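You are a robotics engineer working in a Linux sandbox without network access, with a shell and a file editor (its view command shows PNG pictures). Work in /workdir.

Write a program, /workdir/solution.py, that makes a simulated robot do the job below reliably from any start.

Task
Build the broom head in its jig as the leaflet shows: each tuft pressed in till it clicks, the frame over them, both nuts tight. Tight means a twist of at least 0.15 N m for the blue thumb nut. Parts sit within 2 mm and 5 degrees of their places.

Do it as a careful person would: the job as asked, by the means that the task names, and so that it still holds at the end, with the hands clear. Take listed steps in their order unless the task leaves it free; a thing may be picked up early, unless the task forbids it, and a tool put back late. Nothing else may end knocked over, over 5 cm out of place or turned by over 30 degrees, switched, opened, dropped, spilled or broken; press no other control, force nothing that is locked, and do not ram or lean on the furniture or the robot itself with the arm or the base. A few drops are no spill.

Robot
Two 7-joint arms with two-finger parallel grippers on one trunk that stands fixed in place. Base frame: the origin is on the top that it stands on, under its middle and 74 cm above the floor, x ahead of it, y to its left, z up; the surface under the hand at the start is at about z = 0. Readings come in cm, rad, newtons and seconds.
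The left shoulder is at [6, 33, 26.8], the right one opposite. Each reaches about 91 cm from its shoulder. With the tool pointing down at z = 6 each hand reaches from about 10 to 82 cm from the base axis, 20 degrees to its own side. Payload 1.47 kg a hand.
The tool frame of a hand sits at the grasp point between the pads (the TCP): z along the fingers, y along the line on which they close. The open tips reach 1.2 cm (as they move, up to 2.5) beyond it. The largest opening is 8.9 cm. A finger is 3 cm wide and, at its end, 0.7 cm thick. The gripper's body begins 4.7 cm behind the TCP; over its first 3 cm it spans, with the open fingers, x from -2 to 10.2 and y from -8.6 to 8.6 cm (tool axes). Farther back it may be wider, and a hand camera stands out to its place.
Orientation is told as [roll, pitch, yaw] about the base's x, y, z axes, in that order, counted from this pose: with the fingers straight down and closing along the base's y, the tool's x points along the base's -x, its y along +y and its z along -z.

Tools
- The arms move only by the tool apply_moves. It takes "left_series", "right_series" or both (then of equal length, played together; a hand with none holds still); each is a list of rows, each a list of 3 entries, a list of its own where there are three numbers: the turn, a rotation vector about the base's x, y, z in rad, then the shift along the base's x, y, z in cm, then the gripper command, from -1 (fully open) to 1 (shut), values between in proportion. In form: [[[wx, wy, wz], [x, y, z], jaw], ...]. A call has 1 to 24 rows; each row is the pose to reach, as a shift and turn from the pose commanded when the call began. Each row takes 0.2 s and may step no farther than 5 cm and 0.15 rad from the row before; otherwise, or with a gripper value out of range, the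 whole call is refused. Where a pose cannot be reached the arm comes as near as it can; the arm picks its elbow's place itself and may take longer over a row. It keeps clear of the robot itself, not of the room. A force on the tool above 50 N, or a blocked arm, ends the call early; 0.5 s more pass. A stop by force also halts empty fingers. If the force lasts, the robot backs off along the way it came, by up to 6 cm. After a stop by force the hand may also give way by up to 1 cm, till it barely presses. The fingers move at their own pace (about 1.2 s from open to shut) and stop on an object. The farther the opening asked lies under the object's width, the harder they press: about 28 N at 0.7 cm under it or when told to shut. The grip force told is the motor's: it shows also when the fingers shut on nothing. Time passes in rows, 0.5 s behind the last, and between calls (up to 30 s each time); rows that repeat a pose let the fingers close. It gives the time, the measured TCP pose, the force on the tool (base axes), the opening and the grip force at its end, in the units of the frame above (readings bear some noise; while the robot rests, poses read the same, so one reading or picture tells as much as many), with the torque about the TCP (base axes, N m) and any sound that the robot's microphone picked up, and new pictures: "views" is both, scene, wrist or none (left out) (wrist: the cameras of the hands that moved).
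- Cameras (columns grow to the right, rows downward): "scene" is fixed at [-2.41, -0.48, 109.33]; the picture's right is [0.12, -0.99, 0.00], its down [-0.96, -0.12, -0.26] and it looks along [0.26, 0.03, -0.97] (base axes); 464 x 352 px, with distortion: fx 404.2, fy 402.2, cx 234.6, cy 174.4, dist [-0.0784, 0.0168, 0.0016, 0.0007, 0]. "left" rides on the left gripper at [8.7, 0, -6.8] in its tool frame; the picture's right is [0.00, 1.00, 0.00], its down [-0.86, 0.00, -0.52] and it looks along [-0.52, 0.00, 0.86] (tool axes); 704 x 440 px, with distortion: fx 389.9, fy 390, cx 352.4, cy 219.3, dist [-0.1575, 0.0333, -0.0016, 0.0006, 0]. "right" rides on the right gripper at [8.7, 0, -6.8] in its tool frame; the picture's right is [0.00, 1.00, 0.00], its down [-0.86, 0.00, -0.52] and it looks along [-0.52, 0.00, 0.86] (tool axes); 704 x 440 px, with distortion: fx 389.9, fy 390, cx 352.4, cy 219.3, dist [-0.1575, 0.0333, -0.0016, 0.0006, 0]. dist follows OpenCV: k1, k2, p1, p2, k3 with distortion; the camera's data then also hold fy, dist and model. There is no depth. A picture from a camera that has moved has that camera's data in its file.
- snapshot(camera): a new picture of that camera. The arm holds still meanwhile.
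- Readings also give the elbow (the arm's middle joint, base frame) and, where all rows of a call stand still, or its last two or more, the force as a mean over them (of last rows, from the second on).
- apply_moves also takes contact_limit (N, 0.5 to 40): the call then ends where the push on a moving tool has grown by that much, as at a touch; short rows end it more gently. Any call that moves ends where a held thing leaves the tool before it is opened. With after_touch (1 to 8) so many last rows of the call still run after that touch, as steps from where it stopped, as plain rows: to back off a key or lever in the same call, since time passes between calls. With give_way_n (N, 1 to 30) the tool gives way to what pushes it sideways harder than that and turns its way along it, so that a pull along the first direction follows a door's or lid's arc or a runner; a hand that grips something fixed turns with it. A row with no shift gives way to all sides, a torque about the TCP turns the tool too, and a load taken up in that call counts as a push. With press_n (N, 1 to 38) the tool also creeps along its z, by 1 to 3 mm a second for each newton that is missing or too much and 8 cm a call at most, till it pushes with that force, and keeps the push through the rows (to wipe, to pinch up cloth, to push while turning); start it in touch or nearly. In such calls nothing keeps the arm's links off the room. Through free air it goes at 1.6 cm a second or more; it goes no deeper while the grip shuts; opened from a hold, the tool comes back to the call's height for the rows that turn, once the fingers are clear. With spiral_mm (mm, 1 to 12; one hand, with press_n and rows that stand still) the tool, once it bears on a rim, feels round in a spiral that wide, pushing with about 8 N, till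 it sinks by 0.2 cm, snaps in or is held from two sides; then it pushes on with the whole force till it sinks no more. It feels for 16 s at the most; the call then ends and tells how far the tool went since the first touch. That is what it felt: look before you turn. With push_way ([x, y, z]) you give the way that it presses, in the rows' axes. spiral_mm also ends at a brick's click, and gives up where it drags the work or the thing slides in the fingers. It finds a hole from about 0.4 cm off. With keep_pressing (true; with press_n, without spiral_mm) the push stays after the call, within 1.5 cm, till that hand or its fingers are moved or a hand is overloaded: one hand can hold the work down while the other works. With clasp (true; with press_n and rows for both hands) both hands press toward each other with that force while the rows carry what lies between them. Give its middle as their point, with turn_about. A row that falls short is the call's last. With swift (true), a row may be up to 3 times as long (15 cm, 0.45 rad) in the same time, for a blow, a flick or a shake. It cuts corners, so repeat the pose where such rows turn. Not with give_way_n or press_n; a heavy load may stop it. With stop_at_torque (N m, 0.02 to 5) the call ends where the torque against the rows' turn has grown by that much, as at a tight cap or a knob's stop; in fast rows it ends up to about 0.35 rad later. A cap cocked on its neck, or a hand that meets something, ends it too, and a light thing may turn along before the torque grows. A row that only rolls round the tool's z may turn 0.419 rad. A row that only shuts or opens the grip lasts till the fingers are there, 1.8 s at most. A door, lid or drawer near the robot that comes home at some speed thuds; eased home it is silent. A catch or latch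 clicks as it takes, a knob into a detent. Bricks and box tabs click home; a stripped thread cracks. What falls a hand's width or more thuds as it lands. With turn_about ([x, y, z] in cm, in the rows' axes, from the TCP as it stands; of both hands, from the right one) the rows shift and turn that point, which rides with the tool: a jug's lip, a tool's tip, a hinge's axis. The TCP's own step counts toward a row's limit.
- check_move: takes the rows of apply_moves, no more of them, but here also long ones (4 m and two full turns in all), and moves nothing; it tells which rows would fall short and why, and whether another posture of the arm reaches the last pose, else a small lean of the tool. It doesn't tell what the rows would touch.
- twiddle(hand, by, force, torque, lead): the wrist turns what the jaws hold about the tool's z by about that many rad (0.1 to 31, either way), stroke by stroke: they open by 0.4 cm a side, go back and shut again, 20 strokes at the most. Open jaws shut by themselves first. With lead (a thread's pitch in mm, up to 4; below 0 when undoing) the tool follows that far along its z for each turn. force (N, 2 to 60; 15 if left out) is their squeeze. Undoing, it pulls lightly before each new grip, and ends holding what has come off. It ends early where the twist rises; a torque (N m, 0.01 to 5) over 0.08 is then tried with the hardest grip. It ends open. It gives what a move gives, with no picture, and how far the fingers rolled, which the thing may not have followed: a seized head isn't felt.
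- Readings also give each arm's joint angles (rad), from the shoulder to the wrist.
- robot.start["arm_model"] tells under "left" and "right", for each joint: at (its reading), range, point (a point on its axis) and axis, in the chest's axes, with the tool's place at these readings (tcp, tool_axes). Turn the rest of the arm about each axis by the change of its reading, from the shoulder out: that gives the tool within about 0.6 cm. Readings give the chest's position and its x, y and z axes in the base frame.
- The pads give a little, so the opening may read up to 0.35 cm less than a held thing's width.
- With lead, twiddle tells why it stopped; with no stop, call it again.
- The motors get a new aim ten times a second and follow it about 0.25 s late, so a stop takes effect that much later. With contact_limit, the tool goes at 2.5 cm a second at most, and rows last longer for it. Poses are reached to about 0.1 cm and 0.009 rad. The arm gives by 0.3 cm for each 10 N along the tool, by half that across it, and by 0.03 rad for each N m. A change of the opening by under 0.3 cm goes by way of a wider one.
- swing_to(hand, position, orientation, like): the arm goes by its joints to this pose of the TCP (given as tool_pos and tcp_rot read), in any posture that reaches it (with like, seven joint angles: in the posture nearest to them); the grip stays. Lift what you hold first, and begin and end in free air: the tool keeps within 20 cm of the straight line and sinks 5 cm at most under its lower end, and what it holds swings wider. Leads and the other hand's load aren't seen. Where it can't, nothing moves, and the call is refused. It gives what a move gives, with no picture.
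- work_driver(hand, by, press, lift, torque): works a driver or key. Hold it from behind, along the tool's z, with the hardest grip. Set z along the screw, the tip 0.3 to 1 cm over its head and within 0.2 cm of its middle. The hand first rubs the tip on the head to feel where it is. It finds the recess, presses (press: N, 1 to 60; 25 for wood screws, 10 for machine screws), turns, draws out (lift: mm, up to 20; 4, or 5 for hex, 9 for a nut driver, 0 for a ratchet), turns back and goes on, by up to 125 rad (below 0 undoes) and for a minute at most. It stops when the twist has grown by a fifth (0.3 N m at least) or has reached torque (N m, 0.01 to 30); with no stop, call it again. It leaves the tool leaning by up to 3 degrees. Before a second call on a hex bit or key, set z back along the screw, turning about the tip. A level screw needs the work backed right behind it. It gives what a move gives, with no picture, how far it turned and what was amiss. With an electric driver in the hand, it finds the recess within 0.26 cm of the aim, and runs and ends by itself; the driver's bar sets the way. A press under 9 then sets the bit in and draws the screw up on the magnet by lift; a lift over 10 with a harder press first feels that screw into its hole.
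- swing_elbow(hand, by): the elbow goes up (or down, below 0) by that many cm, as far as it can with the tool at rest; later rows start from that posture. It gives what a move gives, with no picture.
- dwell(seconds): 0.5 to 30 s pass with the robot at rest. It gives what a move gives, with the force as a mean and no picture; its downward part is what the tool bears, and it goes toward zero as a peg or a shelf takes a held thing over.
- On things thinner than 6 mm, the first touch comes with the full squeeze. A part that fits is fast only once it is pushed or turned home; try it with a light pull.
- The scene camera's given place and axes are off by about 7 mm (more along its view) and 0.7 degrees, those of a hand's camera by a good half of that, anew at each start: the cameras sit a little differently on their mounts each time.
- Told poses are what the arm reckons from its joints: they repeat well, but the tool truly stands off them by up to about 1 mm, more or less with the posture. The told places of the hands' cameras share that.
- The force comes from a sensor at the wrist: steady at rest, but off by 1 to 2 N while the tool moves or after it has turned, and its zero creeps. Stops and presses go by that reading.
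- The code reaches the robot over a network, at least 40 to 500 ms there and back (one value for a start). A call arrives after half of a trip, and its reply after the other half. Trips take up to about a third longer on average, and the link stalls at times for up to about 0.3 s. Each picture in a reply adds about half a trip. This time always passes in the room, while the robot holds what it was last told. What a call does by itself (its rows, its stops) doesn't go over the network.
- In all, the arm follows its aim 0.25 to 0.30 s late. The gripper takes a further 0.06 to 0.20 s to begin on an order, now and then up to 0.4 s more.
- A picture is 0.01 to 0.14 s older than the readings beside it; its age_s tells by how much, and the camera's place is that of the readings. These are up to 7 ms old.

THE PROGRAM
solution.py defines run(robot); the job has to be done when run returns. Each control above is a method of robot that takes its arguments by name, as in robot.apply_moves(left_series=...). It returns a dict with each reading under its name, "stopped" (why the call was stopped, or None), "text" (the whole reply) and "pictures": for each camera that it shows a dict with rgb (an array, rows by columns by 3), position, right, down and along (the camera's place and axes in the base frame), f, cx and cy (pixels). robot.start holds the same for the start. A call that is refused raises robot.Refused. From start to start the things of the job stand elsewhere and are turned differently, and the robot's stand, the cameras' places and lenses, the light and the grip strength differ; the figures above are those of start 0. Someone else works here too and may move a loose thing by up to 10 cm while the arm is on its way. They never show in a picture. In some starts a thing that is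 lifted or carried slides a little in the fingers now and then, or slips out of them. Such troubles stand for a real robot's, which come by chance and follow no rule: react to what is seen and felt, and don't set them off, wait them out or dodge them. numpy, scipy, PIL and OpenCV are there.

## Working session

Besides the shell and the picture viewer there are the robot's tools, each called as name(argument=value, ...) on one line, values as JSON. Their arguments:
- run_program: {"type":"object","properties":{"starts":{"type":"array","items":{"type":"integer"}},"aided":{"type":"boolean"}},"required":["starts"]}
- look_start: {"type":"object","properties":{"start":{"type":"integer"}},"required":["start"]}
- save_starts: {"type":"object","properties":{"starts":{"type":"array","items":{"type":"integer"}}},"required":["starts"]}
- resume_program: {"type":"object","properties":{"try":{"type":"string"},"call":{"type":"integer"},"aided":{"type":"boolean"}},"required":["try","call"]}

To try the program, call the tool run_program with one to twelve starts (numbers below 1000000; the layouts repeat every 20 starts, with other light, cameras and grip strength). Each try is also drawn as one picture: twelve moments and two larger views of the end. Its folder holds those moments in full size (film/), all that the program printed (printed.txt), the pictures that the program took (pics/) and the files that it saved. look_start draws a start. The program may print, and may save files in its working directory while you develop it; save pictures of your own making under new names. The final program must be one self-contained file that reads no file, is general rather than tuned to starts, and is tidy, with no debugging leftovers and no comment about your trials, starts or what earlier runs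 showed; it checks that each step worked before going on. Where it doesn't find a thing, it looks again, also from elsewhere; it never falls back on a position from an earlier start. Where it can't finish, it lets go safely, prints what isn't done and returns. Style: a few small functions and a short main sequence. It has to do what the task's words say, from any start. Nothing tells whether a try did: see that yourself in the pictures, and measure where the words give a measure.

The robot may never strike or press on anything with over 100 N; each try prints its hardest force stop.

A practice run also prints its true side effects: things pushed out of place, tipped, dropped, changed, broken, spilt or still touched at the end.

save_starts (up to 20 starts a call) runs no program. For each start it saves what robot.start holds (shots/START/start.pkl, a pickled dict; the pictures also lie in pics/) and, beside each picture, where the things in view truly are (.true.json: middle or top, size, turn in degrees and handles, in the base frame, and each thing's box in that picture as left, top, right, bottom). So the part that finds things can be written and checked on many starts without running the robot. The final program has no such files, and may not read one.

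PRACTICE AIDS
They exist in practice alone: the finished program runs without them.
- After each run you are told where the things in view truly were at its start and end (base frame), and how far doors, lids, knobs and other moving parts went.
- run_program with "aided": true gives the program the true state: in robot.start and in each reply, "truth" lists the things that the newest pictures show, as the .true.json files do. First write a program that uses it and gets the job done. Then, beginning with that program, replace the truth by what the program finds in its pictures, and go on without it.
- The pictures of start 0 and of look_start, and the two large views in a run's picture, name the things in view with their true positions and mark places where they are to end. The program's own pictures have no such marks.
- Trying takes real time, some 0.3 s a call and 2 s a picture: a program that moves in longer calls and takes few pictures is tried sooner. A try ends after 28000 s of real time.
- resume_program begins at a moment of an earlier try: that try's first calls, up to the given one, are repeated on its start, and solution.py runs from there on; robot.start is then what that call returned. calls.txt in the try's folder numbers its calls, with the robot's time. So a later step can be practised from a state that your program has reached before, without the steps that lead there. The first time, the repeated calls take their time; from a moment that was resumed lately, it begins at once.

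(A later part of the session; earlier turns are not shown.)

```bash
cd /workdir && sed -n 901,1328p solution.py
```

```text
        ways += [(height, turn(z=0.35 * sign), 3.1), (height, turn(x=0.45 * sign), 4.1)]
    return [(height * UP, (spin @ skew)[:3, 1], width, width)
            for height, skew, width in ways for spin in spins(4, 2 * np.pi)]


def slanting_grasps(parts, pinches):
    """The pinches with the hand at any slant, by the middle or by an edge of the pads."""
    for part in parts:
        for middle, normal, width, effort in pinches(part.shape):
            point, across = moved(part.pose, middle), part.pose[:3, :3] @ normal
            if abs(across[2]) > 0.75:
                continue
            level = tool_at(*point, np.arctan2(-across[0], across[1])) @ turn(x=-np.arcsin(across[2]))
            for slant, (aside, inset) in product(SLANTS, PAD_SPOTS):
                tool = level @ turn(y=slant) @ shift(aside, 0, inset - fingertip(width))
                risk = 2 * slant ** 2 + 6 * abs(across[2]) + 4 / 9 ** inset + 4 / 9 ** (1.6 - abs(aside))
                if (clears_bench(tool, width)
                        and part.distance(moved(tool, hand_points(width + Grasp.room))).min() > -0.1):
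                    yield Grasp(part, inverse(part.pose) @ tool, width, effort + risk)


def clears_bench(tool, width):
    return moved(tool, hand_points(width + Grasp.room))[:, 2].min() > CLEARANCE


def laid_down(grasp, attitudes):
    """The part's pose on the bench at the origin, in the first attitude that the grasp allows; or None."""
    for attitude in attitudes:
        pose = shift(*-attitude[:2, 3], -Thing(grasp.part.shape, attitude).bottom) @ attitude
        if (pose @ grasp.hold)[2, 2] < -0.45 and clears_bench(pose @ grasp.hold, grasp.width):
            return pose
    return None


def tipped(grasp, *angles):
    """The attitudes of the part when it is tipped from upright, to either side, about the line of closing."""
    return [turn(*sign * angle * grasp.hold[:3, 1]) for angle in angles for sign in (1, -1)]


def stood_up(grasp):
    """As laid_down, but upright. A nut or the frame falls onto its face if it is let go leaning that way."""
    if grasp.part.shape is FRAME and grasp.part.axis[2] < 0.7:
        return laid_down(grasp, [turn(y=1.15), turn(y=-1.15)])
    return laid_down(grasp, tipped(grasp, 0, 0.53) if grasp.part.shape is NUT else [turn()])


def laid_aside(grasp):
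    """As laid_down, but as a small part lies now or, if that is upside down, on its side."""
    if grasp.part.shape is FRAME:
        return None
    return laid_down(grasp, tipped(grasp, QUARTER, 1.83, 1.97) if grasp.part.axis[2] < -0.8 else [grasp.part.pose])


def crowding(bench, grasp, pose):
    """How near the open hand comes to other things with the part in this pose; infinite if it would touch one."""
    points = moved(pose @ grasp.hold, hand_points(grasp.opening))
    gaps = np.array([thing.distance(points).min() for thing in bench.things()
                     if thing is not grasp.part and thing.distance(points[::20]).min() < 6])
    return (0.4 / gaps).sum() if (gaps > CLEARANCE).all() else np.inf


def drawn_out(bench, grasp):
    """The nearest pose of the part from which neither it nor a finger would lift the loose block; or None."""
    part, corners = grasp.part, grasp.part.shape.corners
    points = np.vstack([corners, corners / 2, moved(grasp.hold, hand_points(grasp.opening))])

    def gap(shape, pose):
        return Thing(shape, bench.block.pose).distance(moved(pose, points)).min()

    if gap(UNDER_BLOCK, part.pose) > 0:
        return part.pose
    for out, pitch, yaw in WAYS_OUT:
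        poses = [shift(x, 0, abs(x) / 4) @ turned(part.pose, [0, pitch * x, yaw * x])
                 for x in np.linspace(out, out / 3, 3)]
        if gap(UNDER_BLOCK, poses[0]) > 0 and all(gap(JIG, pose) > -0.2 and crowding(bench, grasp, pose) < np.inf
                                                  for pose in poses):
            return poses[0]
    return None


def free_spots(bench, grasp):
    """Level places on the bench or on a board; first the roomy ones that are near and easy to reach."""
    x, y, _ = bench.block.place
    spots = lattice([18, y - 44, 0], [x + 16, y + 44, 0], 3)
    room = np.full(len(spots), 7.0)
    for thing in bench.things():
        if thing.shape is BOARD:
            inside = (thing.shape.corners.max(0) - abs(moved(inverse(thing.pose), spots)))[:, :2].min(1)
            spots[inside > 0, 2] = BOARD_TOP
            room = np.minimum(room, 1.5 * abs(inside))
        elif thing is not grasp.part and thing.shape is not BENCH_TOP:
            room = np.minimum(room, thing.distance(spots * [1, 1, 0] + UP))
    stretch = abs(np.linalg.norm((spots - grasp.arm.shoulder)[:, :2], axis=1) - 42)
    efforts = stretch / 6 + np.linalg.norm(spots - grasp.part.place, axis=1) / 30 - room
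    return [spots[index] for index in np.argsort(efforts) if room[index] > 2.5]


def find_spot(bench, rest, grasps, next_arms):
    """A pose like this one at the origin, but where there is room for the grasps and one of the next arms reaches."""
    if grasps[0].part.shape is FRAME:
        spots, ways = [moved(bench.block.pose, [-9.5, 0, FRAME_REST - 0.6])], 2
    else:
        spots, ways = free_spots(bench, grasps[0]), 12
    spots = (spot for spot in spots if any(bench.reaches(arm, tool_at(*spot + 3 * UP, np.pi)) for arm in next_arms))
    for spot in islice(spots, 0 if rest is None else 60):
        poses = [shift(*spot) @ spin @ rest for spin in spins(ways, 2 * np.pi)]
        efforts = [sum(crowding(bench, grasp, pose) for grasp in grasps) for pose in poses]
        for index in np.argsort(efforts):
            if efforts[index] < 5 and all(bench.reaches(grasps[0].arm, poses[index] @ grasp.hold) for grasp in grasps):
                return poses[index]
    return None


def ways_to_take(bench, grasp, arms):
    """The grasp with each arm and opening, and what it costs then. Those that have failed cost more or are left out."""
    tool = grasp.part.pose @ grasp.hold
    for room in (1.8, 0.9):
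        effort = grasp.effort + 1.5 / room + crowding(bench, replace(grasp, room=room), grasp.part.pose)
        for arm in arms:
            stretch = abs(np.linalg.norm(wrist(tool) - arm.shoulder) - 38) / 15
            failures = [1 + 3 * near(pose, tool, 2, 0.6) for pose in arm.failures
                        if np.linalg.norm(wrist(pose) - wrist(tool)) < 5]
            if effort < np.inf and len(failures) < 2:
                yield replace(grasp, arm=arm, room=room, effort=effort + stretch + sum(failures))


def workable(bench, grasps, arms):
    """The grasps that one of the arms can take, the easy ones first."""
    grasps.sort(key=lambda grasp: grasp.effort)
    for first in range(0, len(grasps), 300):
        options = [way for grasp in grasps[first:first + 300] for way in ways_to_take(bench, grasp, arms)]
        for grasp in sorted(options, key=lambda option: option.effort):
            if bench.reaches(grasp.arm, grasp.part.pose @ grasp.hold) and drawn_out(bench, grasp) is not None:
                yield grasp


def plan_grasp(bench, seat):
    """A grasp on a part for the seat, and where to set it down first if it can't be mounted from that grasp.

    Such a part is stood up in the clear or, failing that, laid where there is room to stand it up next.
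    """
    parts = [part for part in bench.loose if part.shape is seat.shape]
    parts = [part for part in parts if bench.is_at(part, seat, 9)] or parts
    fitters = [arm for arm in bench.arms if bench.reaches(arm, tool_at(*bench.on_block(seat).place + 2 * UP, np.pi))]
    straight = [grasp for part in parts for grasp in mounting_grasps(part)]
    for grasp in workable(bench, straight, fitters):
        return grasp, None

    square = [*straight, *slanting_grasps(parts, square_pinches)]
    righting = [grasp for grasp in square if stood_up(grasp) is not None]
    for grasp in islice(workable(bench, righting, bench.arms), 8):
        if (spot := find_spot(bench, stood_up(grasp), [grasp], fitters)) is not None:
            return grasp, spot
    for grasps, foresight in (square, 1), (chain(square, slanting_grasps(parts, awkward_pinches)), 0):
        movable = [grasp for grasp in grasps if laid_aside(grasp) is not None]
        for grasp in islice(workable(bench, movable, bench.arms), 8):
            sequels = [sequel for sequel in righting if sequel.part is grasp.part and laid_aside(sequel) is not None]
            if (spot := find_spot(bench, laid_aside(grasp), [grasp] + sequels[:foresight], bench.arms)) is not None:
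                return grasp, spot
    for arm in bench.arms:
        arm.failures.clear()
    raise Trouble("none is in sight and in reach")


# ---------------------------------------------------------------- handling

def take(bench, grasp):
    """Checks from close by that the part is still there, and grips it."""
    arm, part, tool = grasp.arm, grasp.part, grasp.part.pose @ grasp.hold
    bench.grasp = grasp
    arm.failures += [tool, tool]    # one is struck off once the hand has got there, the other once it holds
    arm.grip(grasp.opening)
    bench.bring(arm, tool @ shift(z=-6))
    arm.failures.pop()
    bench.loose.remove(part)
    view, seen = arm.look(), replace(part)
    fit = refine({seen: ON_THE_LEVEL / 4}, [view], reaches=(10, 6, 4))
    if view.shows(part.place, bench.things()) and (fit < 0.25 or not near(seen.pose, part.pose, 0.6, np.inf)):
        raise Trouble("it is no longer where it was")
    arm.slide(tool @ shift(z=-4))
    arm.slide(tool, step=0.4, contact_limit=6)
    arm.settle(tool)
    arm.grip(grasp.shut)
    if not grasp.holds:
        raise Trouble("the fingers missed it")
    arm.failures.pop()
    if (clear := drawn_out(bench, grasp)) is not part.pose:
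        arm.slide(clear @ grasp.hold, step=0.3, contact_limit=6)


def slid(part, tool):
    """The part as it is, and as it may have slid or turned between the pads."""
    slides = [shift(z=0.3 * steps) for steps in (0, 1, -1, 2, -2, 3, -3, 4, -4)]
    for steps in (1, -1, 2, -2):
        slides.append(tool @ shift(x=0.4 * steps) @ inverse(tool))
        if part.shape is not NUT:
            slides.append(tool @ turn(y=0.08 * steps) @ inverse(tool))
    return [Thing(part.shape, slide @ part.pose) for slide in slides]


def refit_hold(grasp, view, covers=()):
    """Sees how the part sits in the fingers by now."""
    if not grasp.holds:
        raise Trouble("it slipped out of the fingers")
    tool = grasp.arm.pose
    for _ in range(3):
        rivals = slid(grasp.held, tool)
        fits = [refine({rival: IN_THE_HAND}, [view], covers, (8, 5, 3, 2), pivot=tool) for rival in rivals]
        best = np.argmax(fits) if max(fits) > fits[0] + min(0.1, 0.3 * (1 - fits[0])) else 0
        if fits[best] > 0.25:
            grasp.hold = inverse(rivals[best].pose) @ tool
        if best == 0:
            return


def let_go(bench):
    """Opens the hand and draws it back."""
    grasp, bench.grasp = bench.grasp, None
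    with suppress(Trouble):
        grasp.arm.grip(max(grasp.width, grasp.arm.width) + 0.9)
        if grasp.arm.pose[2, 3] < TRAVEL_Z - 4:
            grasp.arm.slide(grasp.arm.pose @ shift(z=-4), step=1.0)


def set_down(bench, spot):
    grasp, arm = bench.grasp, bench.grasp.arm
    bench.bring(arm, shift(z=3) @ spot @ grasp.hold)
    refit_hold(grasp, arm.look())
    arm.settle(shift(z=2) @ spot @ grasp.hold)
    arm.touch_down(3.5, 3, step=0.15)
    bench.loose.append(grasp.held)
    let_go(bench)


def fetch(bench, seat):
    """Grips a part for the seat the right way, by way of other places where need be."""
    for _ in range(4):
        grasp, spot = plan_grasp(bench, seat)
        take(bench, grasp)
        if spot is None:
            return
        set_down(bench, spot)
        bench.survey(seat)
    raise Trouble("it cannot be stood up")


def places_to_leave(bench, grasp):
    """Where a held part can be put away: in the clear, if possible upright, or else where it came from."""
    for rest in stood_up(grasp), laid_down(grasp, [grasp.part.pose]):
        if grasp.part.shape is not FRAME and (spot := find_spot(bench, rest, [grasp], bench.arms)) is not None:
            yield spot
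    yield grasp.part.pose


def back_off(bench, seat):
    """Ends a step that failed: leaves a part that has entered its seat there, and sets any other down."""
    grasp = bench.grasp
    if grasp and grasp.holds and not bench.is_at(grasp.held, seat, INSIDE[seat.shape]):
        for spot in takewhile(lambda _: grasp.holds, places_to_leave(bench, grasp)):
            with suppress(Trouble):
                set_down(bench, spot)
        if grasp.holds:
            with suppress(Trouble):
                grasp.arm.touch_down(grasp.held.bottom + 0.5, 3, step=0.3)
    if bench.grasp:
        let_go(bench)


# ---------------------------------------------------------------- the job

# How far over its seat a part first meets the head, and how far at most once it is inside.
RIM = {YELLOW_TUFT: 0.9, BLACK_TUFT: 0.9, FRAME: 7.3, NUT: 1.5}
INSIDE = {YELLOW_TUFT: 0.5, BLACK_TUFT: 0.5, FRAME: 0.5, NUT: 1.1}
# Where to try for a hole, across and along the row, from where it shows.
PECKS = [(0, 0), (0, 0), (0, 0.14), (0, -0.14), (0.12, 0.07), (-0.12, -0.07), (0.12, -0.07), (-0.12, 0.07),
         (0, 0.28), (0, -0.28), (0, 0.42), (0, -0.42)]
PITCH = 0.125
NUT_HOLD = 1.8      # the TCP's height over a seated nut while it is turned
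SNUG, FIRM, TIGHT = 0.1, 0.21, 0.28     # N m
WRIST_RANGE = np.array([-2.95, 2.95])


class Fitting:
    """A held part on its way into its seat. The hand's camera faces the open end of the row."""

    def __init__(self, bench, seat):
        self.bench, self.seat, self.grasp, self.arm = bench, seat, bench.grasp, bench.grasp.arm
        self.side = np.sign(-heading(self.arm.pose) if self.inside or seat.shape is FRAME else seat.place[1])
        seat.pose = shift(*seat.place) @ turn(z=-self.side * QUARTER - heading(self.grasp.hold))

    @property
    def height(self):
        return self.grasp.held.place[2] - self.seat.place[2]

    @property
    def inside(self):
        return self.bench.is_at(self.grasp.held, self.seat, INSIDE[self.seat.shape])

    def tool(self, height, across=0.0, along=0.0):
        """The tool's pose with the part so high over its seat and so far aside."""
        return self.bench.block.pose @ shift(across, along, height) @ self.seat.pose @ self.grasp.hold

    def line_up(self):
        view = self.arm.look()
        hiders = [self.bench.on_block(seat) for seat in self.bench.mounted if self.seat.shape in (seat.shape, FRAME)]
        refit_hold(self.grasp, view, hiders)
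        if self.seat.shape is not FRAME:
            self.bench.track_head([view], ACROSS_THE_ROW, [self.grasp.held])

    def feel_in(self, force, beside=0.0):
        """Carries the part over and lowers it with a light touch; where it sticks, lifts it and tries next to there."""
        rim = RIM[self.seat.shape]
        self.bench.bring(self.arm, self.tool(rim + 2.5, 0, beside))
        for aside in PECKS:
            self.arm.settle(self.tool(rim + 2.5, 0, beside))
            self.line_up()
            self.arm.settle(self.tool(rim + 0.5, *aside))
            self.arm.touch_down(rim + 1, force)
            if self.inside or self.arm.heard_click:
                return
            if self.seat.shape not in (FRAME, NUT):     # a tuft sticks right at the rim
                self.grasp.hold = shift(z=self.height - rim) @ self.grasp.hold
            self.arm.slide(shift(z=rim + 1 - self.height) @ self.arm.pose, step=0.5)
        raise Trouble("it does not go in")

    def press(self):
        """Presses a tuft in till it clicks. It is lined up beside its socket, where its plug shows best."""
        for _ in range(3):
            if not self.inside:
                self.feel_in(7, beside=2 * self.side)
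            for force in (10, 18):
                self.arm.touch_down(self.height + 1, force)
                if any(arm.heard_click for arm in self.bench.arms):
                    return
            self.arm.slide(shift(z=1.5) @ self.arm.pose, step=0.2, contact_limit=6)
        raise Trouble("it does not click")

    def lower(self):
        """Lowers the frame over the tufts and the studs onto the block."""
        if not self.inside:
            self.feel_in(5)
        if self.height > 0.1:
            self.arm.touch_down(0.7, 8)

    def regrip(self, axis, yaw):
        self.arm.grip(self.grasp.width + 0.9)
        self.arm.play(self.arm.line(tool_at(*axis[:2], self.seat.place[2] + NUT_HOLD, yaw), angle=0.4), swift=True)
        self.arm.grip(self.grasp.shut)
        if not self.grasp.holds:
            raise Trouble("it came off the stud")

    def stroke(self, angle, snug):
        """Turns the nut by the angle, in small steps once it is snug. Returns the twist that it takes at the end."""
        arm = self.arm
        slack, end = arm.twist, shift(z=-0.08) @ turned(arm.pose, angle * UP)
        if snug or not arm.play(arm.line(end, angle=0.2), swift=True, stop_at_torque=SNUG):
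            for _ in arm.line(end, angle=0.05):
                arm.play([turned(arm.pose, -0.05 * UP)])
                if arm.twist - slack > TIGHT:
                    break
        return arm.twist - slack

    def screw(self):
        """Runs a nut down in quarter turns, which keep the fingers clear of the tufts, and tightens it."""
        if not self.inside:
            self.feel_in(4)
        arm, axis, height, twist = self.arm, self.grasp.held.place, max(self.height, 0), 0
        stops = heading(arm.pose) - arm.side * arm.joints[6] + WRIST_RANGE
        start, finish = np.clip(heading(self.bench.block.pose) + QUARTER * (np.array([0.5, -0.5]) - self.side), *stops)
        for _ in range(int((height / PITCH + 3) * 2 * np.pi / max(start - finish, 0.5))):
            self.regrip(axis, start)
            before, twist = twist, self.stroke(finish - start, snug=twist > SNUG)
            if twist > TIGHT or min(before, twist) > FIRM:
                return
        if height > 0.4:
            raise Trouble("it does not get tight")
        self.grasp.hold, self.grasp.part.pose = FLIP @ tool_at(0, 0, NUT_HOLD, 0), self.grasp.part.pose @ FLIP
        arm.slide(shift(z=3) @ arm.pose, step=0.2, contact_limit=4)
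        raise Trouble("it slid down the stud and its thread does not take, so it has to be turned over")


def check_seated(bench, arm, seat):
    """Looks from all sides whether the part has gone all the way down."""
    views = bench.look_round(arm, LOOKOUTS[:4])
    if seat.shape is NUT:
        bench.track_head(views, ON_THE_LEVEL / 8)
    part = bench.part_at(seat, views, UNTURNED if seat.shape is NUT else ANY_WAY)
    if (part is None and seat.shape is FRAME) or (part and not bench.is_at(part, seat, 0.17)):
        raise Trouble("it is not all the way down")


def mount(bench, seat, drive_home):
    """Fetches a part and fits it. After a mishap, looks the bench over and tries again."""
    for arm in bench.arms:
        arm.heard_click = False
    for attempt in range(8):
        try:
            if attempt or not bench.mounted or seat.shape is FRAME:
                bench.survey(seat)
            fetch(bench, seat)
            fitting = Fitting(bench, seat)
            drive_home(fitting)
            let_go(bench)
            if seat.shape in (FRAME, NUT):
                check_seated(bench, fitting.arm, seat)
            bench.mounted.append(seat)
            return True
        except Trouble as trouble:
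            print(f"Trouble with a {seat.shape.name}: {trouble}")
            back_off(bench, seat)
    return False


def leaflet_steps():
    """The seats, in the block's frame and in the leaflet's order, each with what drives its part home."""
    return ([(Thing(YELLOW_TUFT, shift(0, y, 11.2)), Fitting.press) for y in SOCKETS[[3, 4, 2, 5]]]
            + [(Thing(BLACK_TUFT, shift(0, y, 11.2)), Fitting.press) for y in SOCKETS[[1, 0, 6, 7]]]
            + [(Thing(FRAME, shift(z=8.9)), Fitting.lower)]
            + [(Thing(NUT, shift(0, y, 10.5)), Fitting.screw) for y in STUDS])


def run(robot):
    bench, steps = Bench(robot), leaflet_steps()
    bench.clear_hands()
    while steps and mount(bench, *steps[0]):
        steps.pop(0)
    bench.clear_hands()
    print("Not fitted: " + ", ".join(seat.shape.name for seat, _ in steps) if steps else "The broom head is built.")
```

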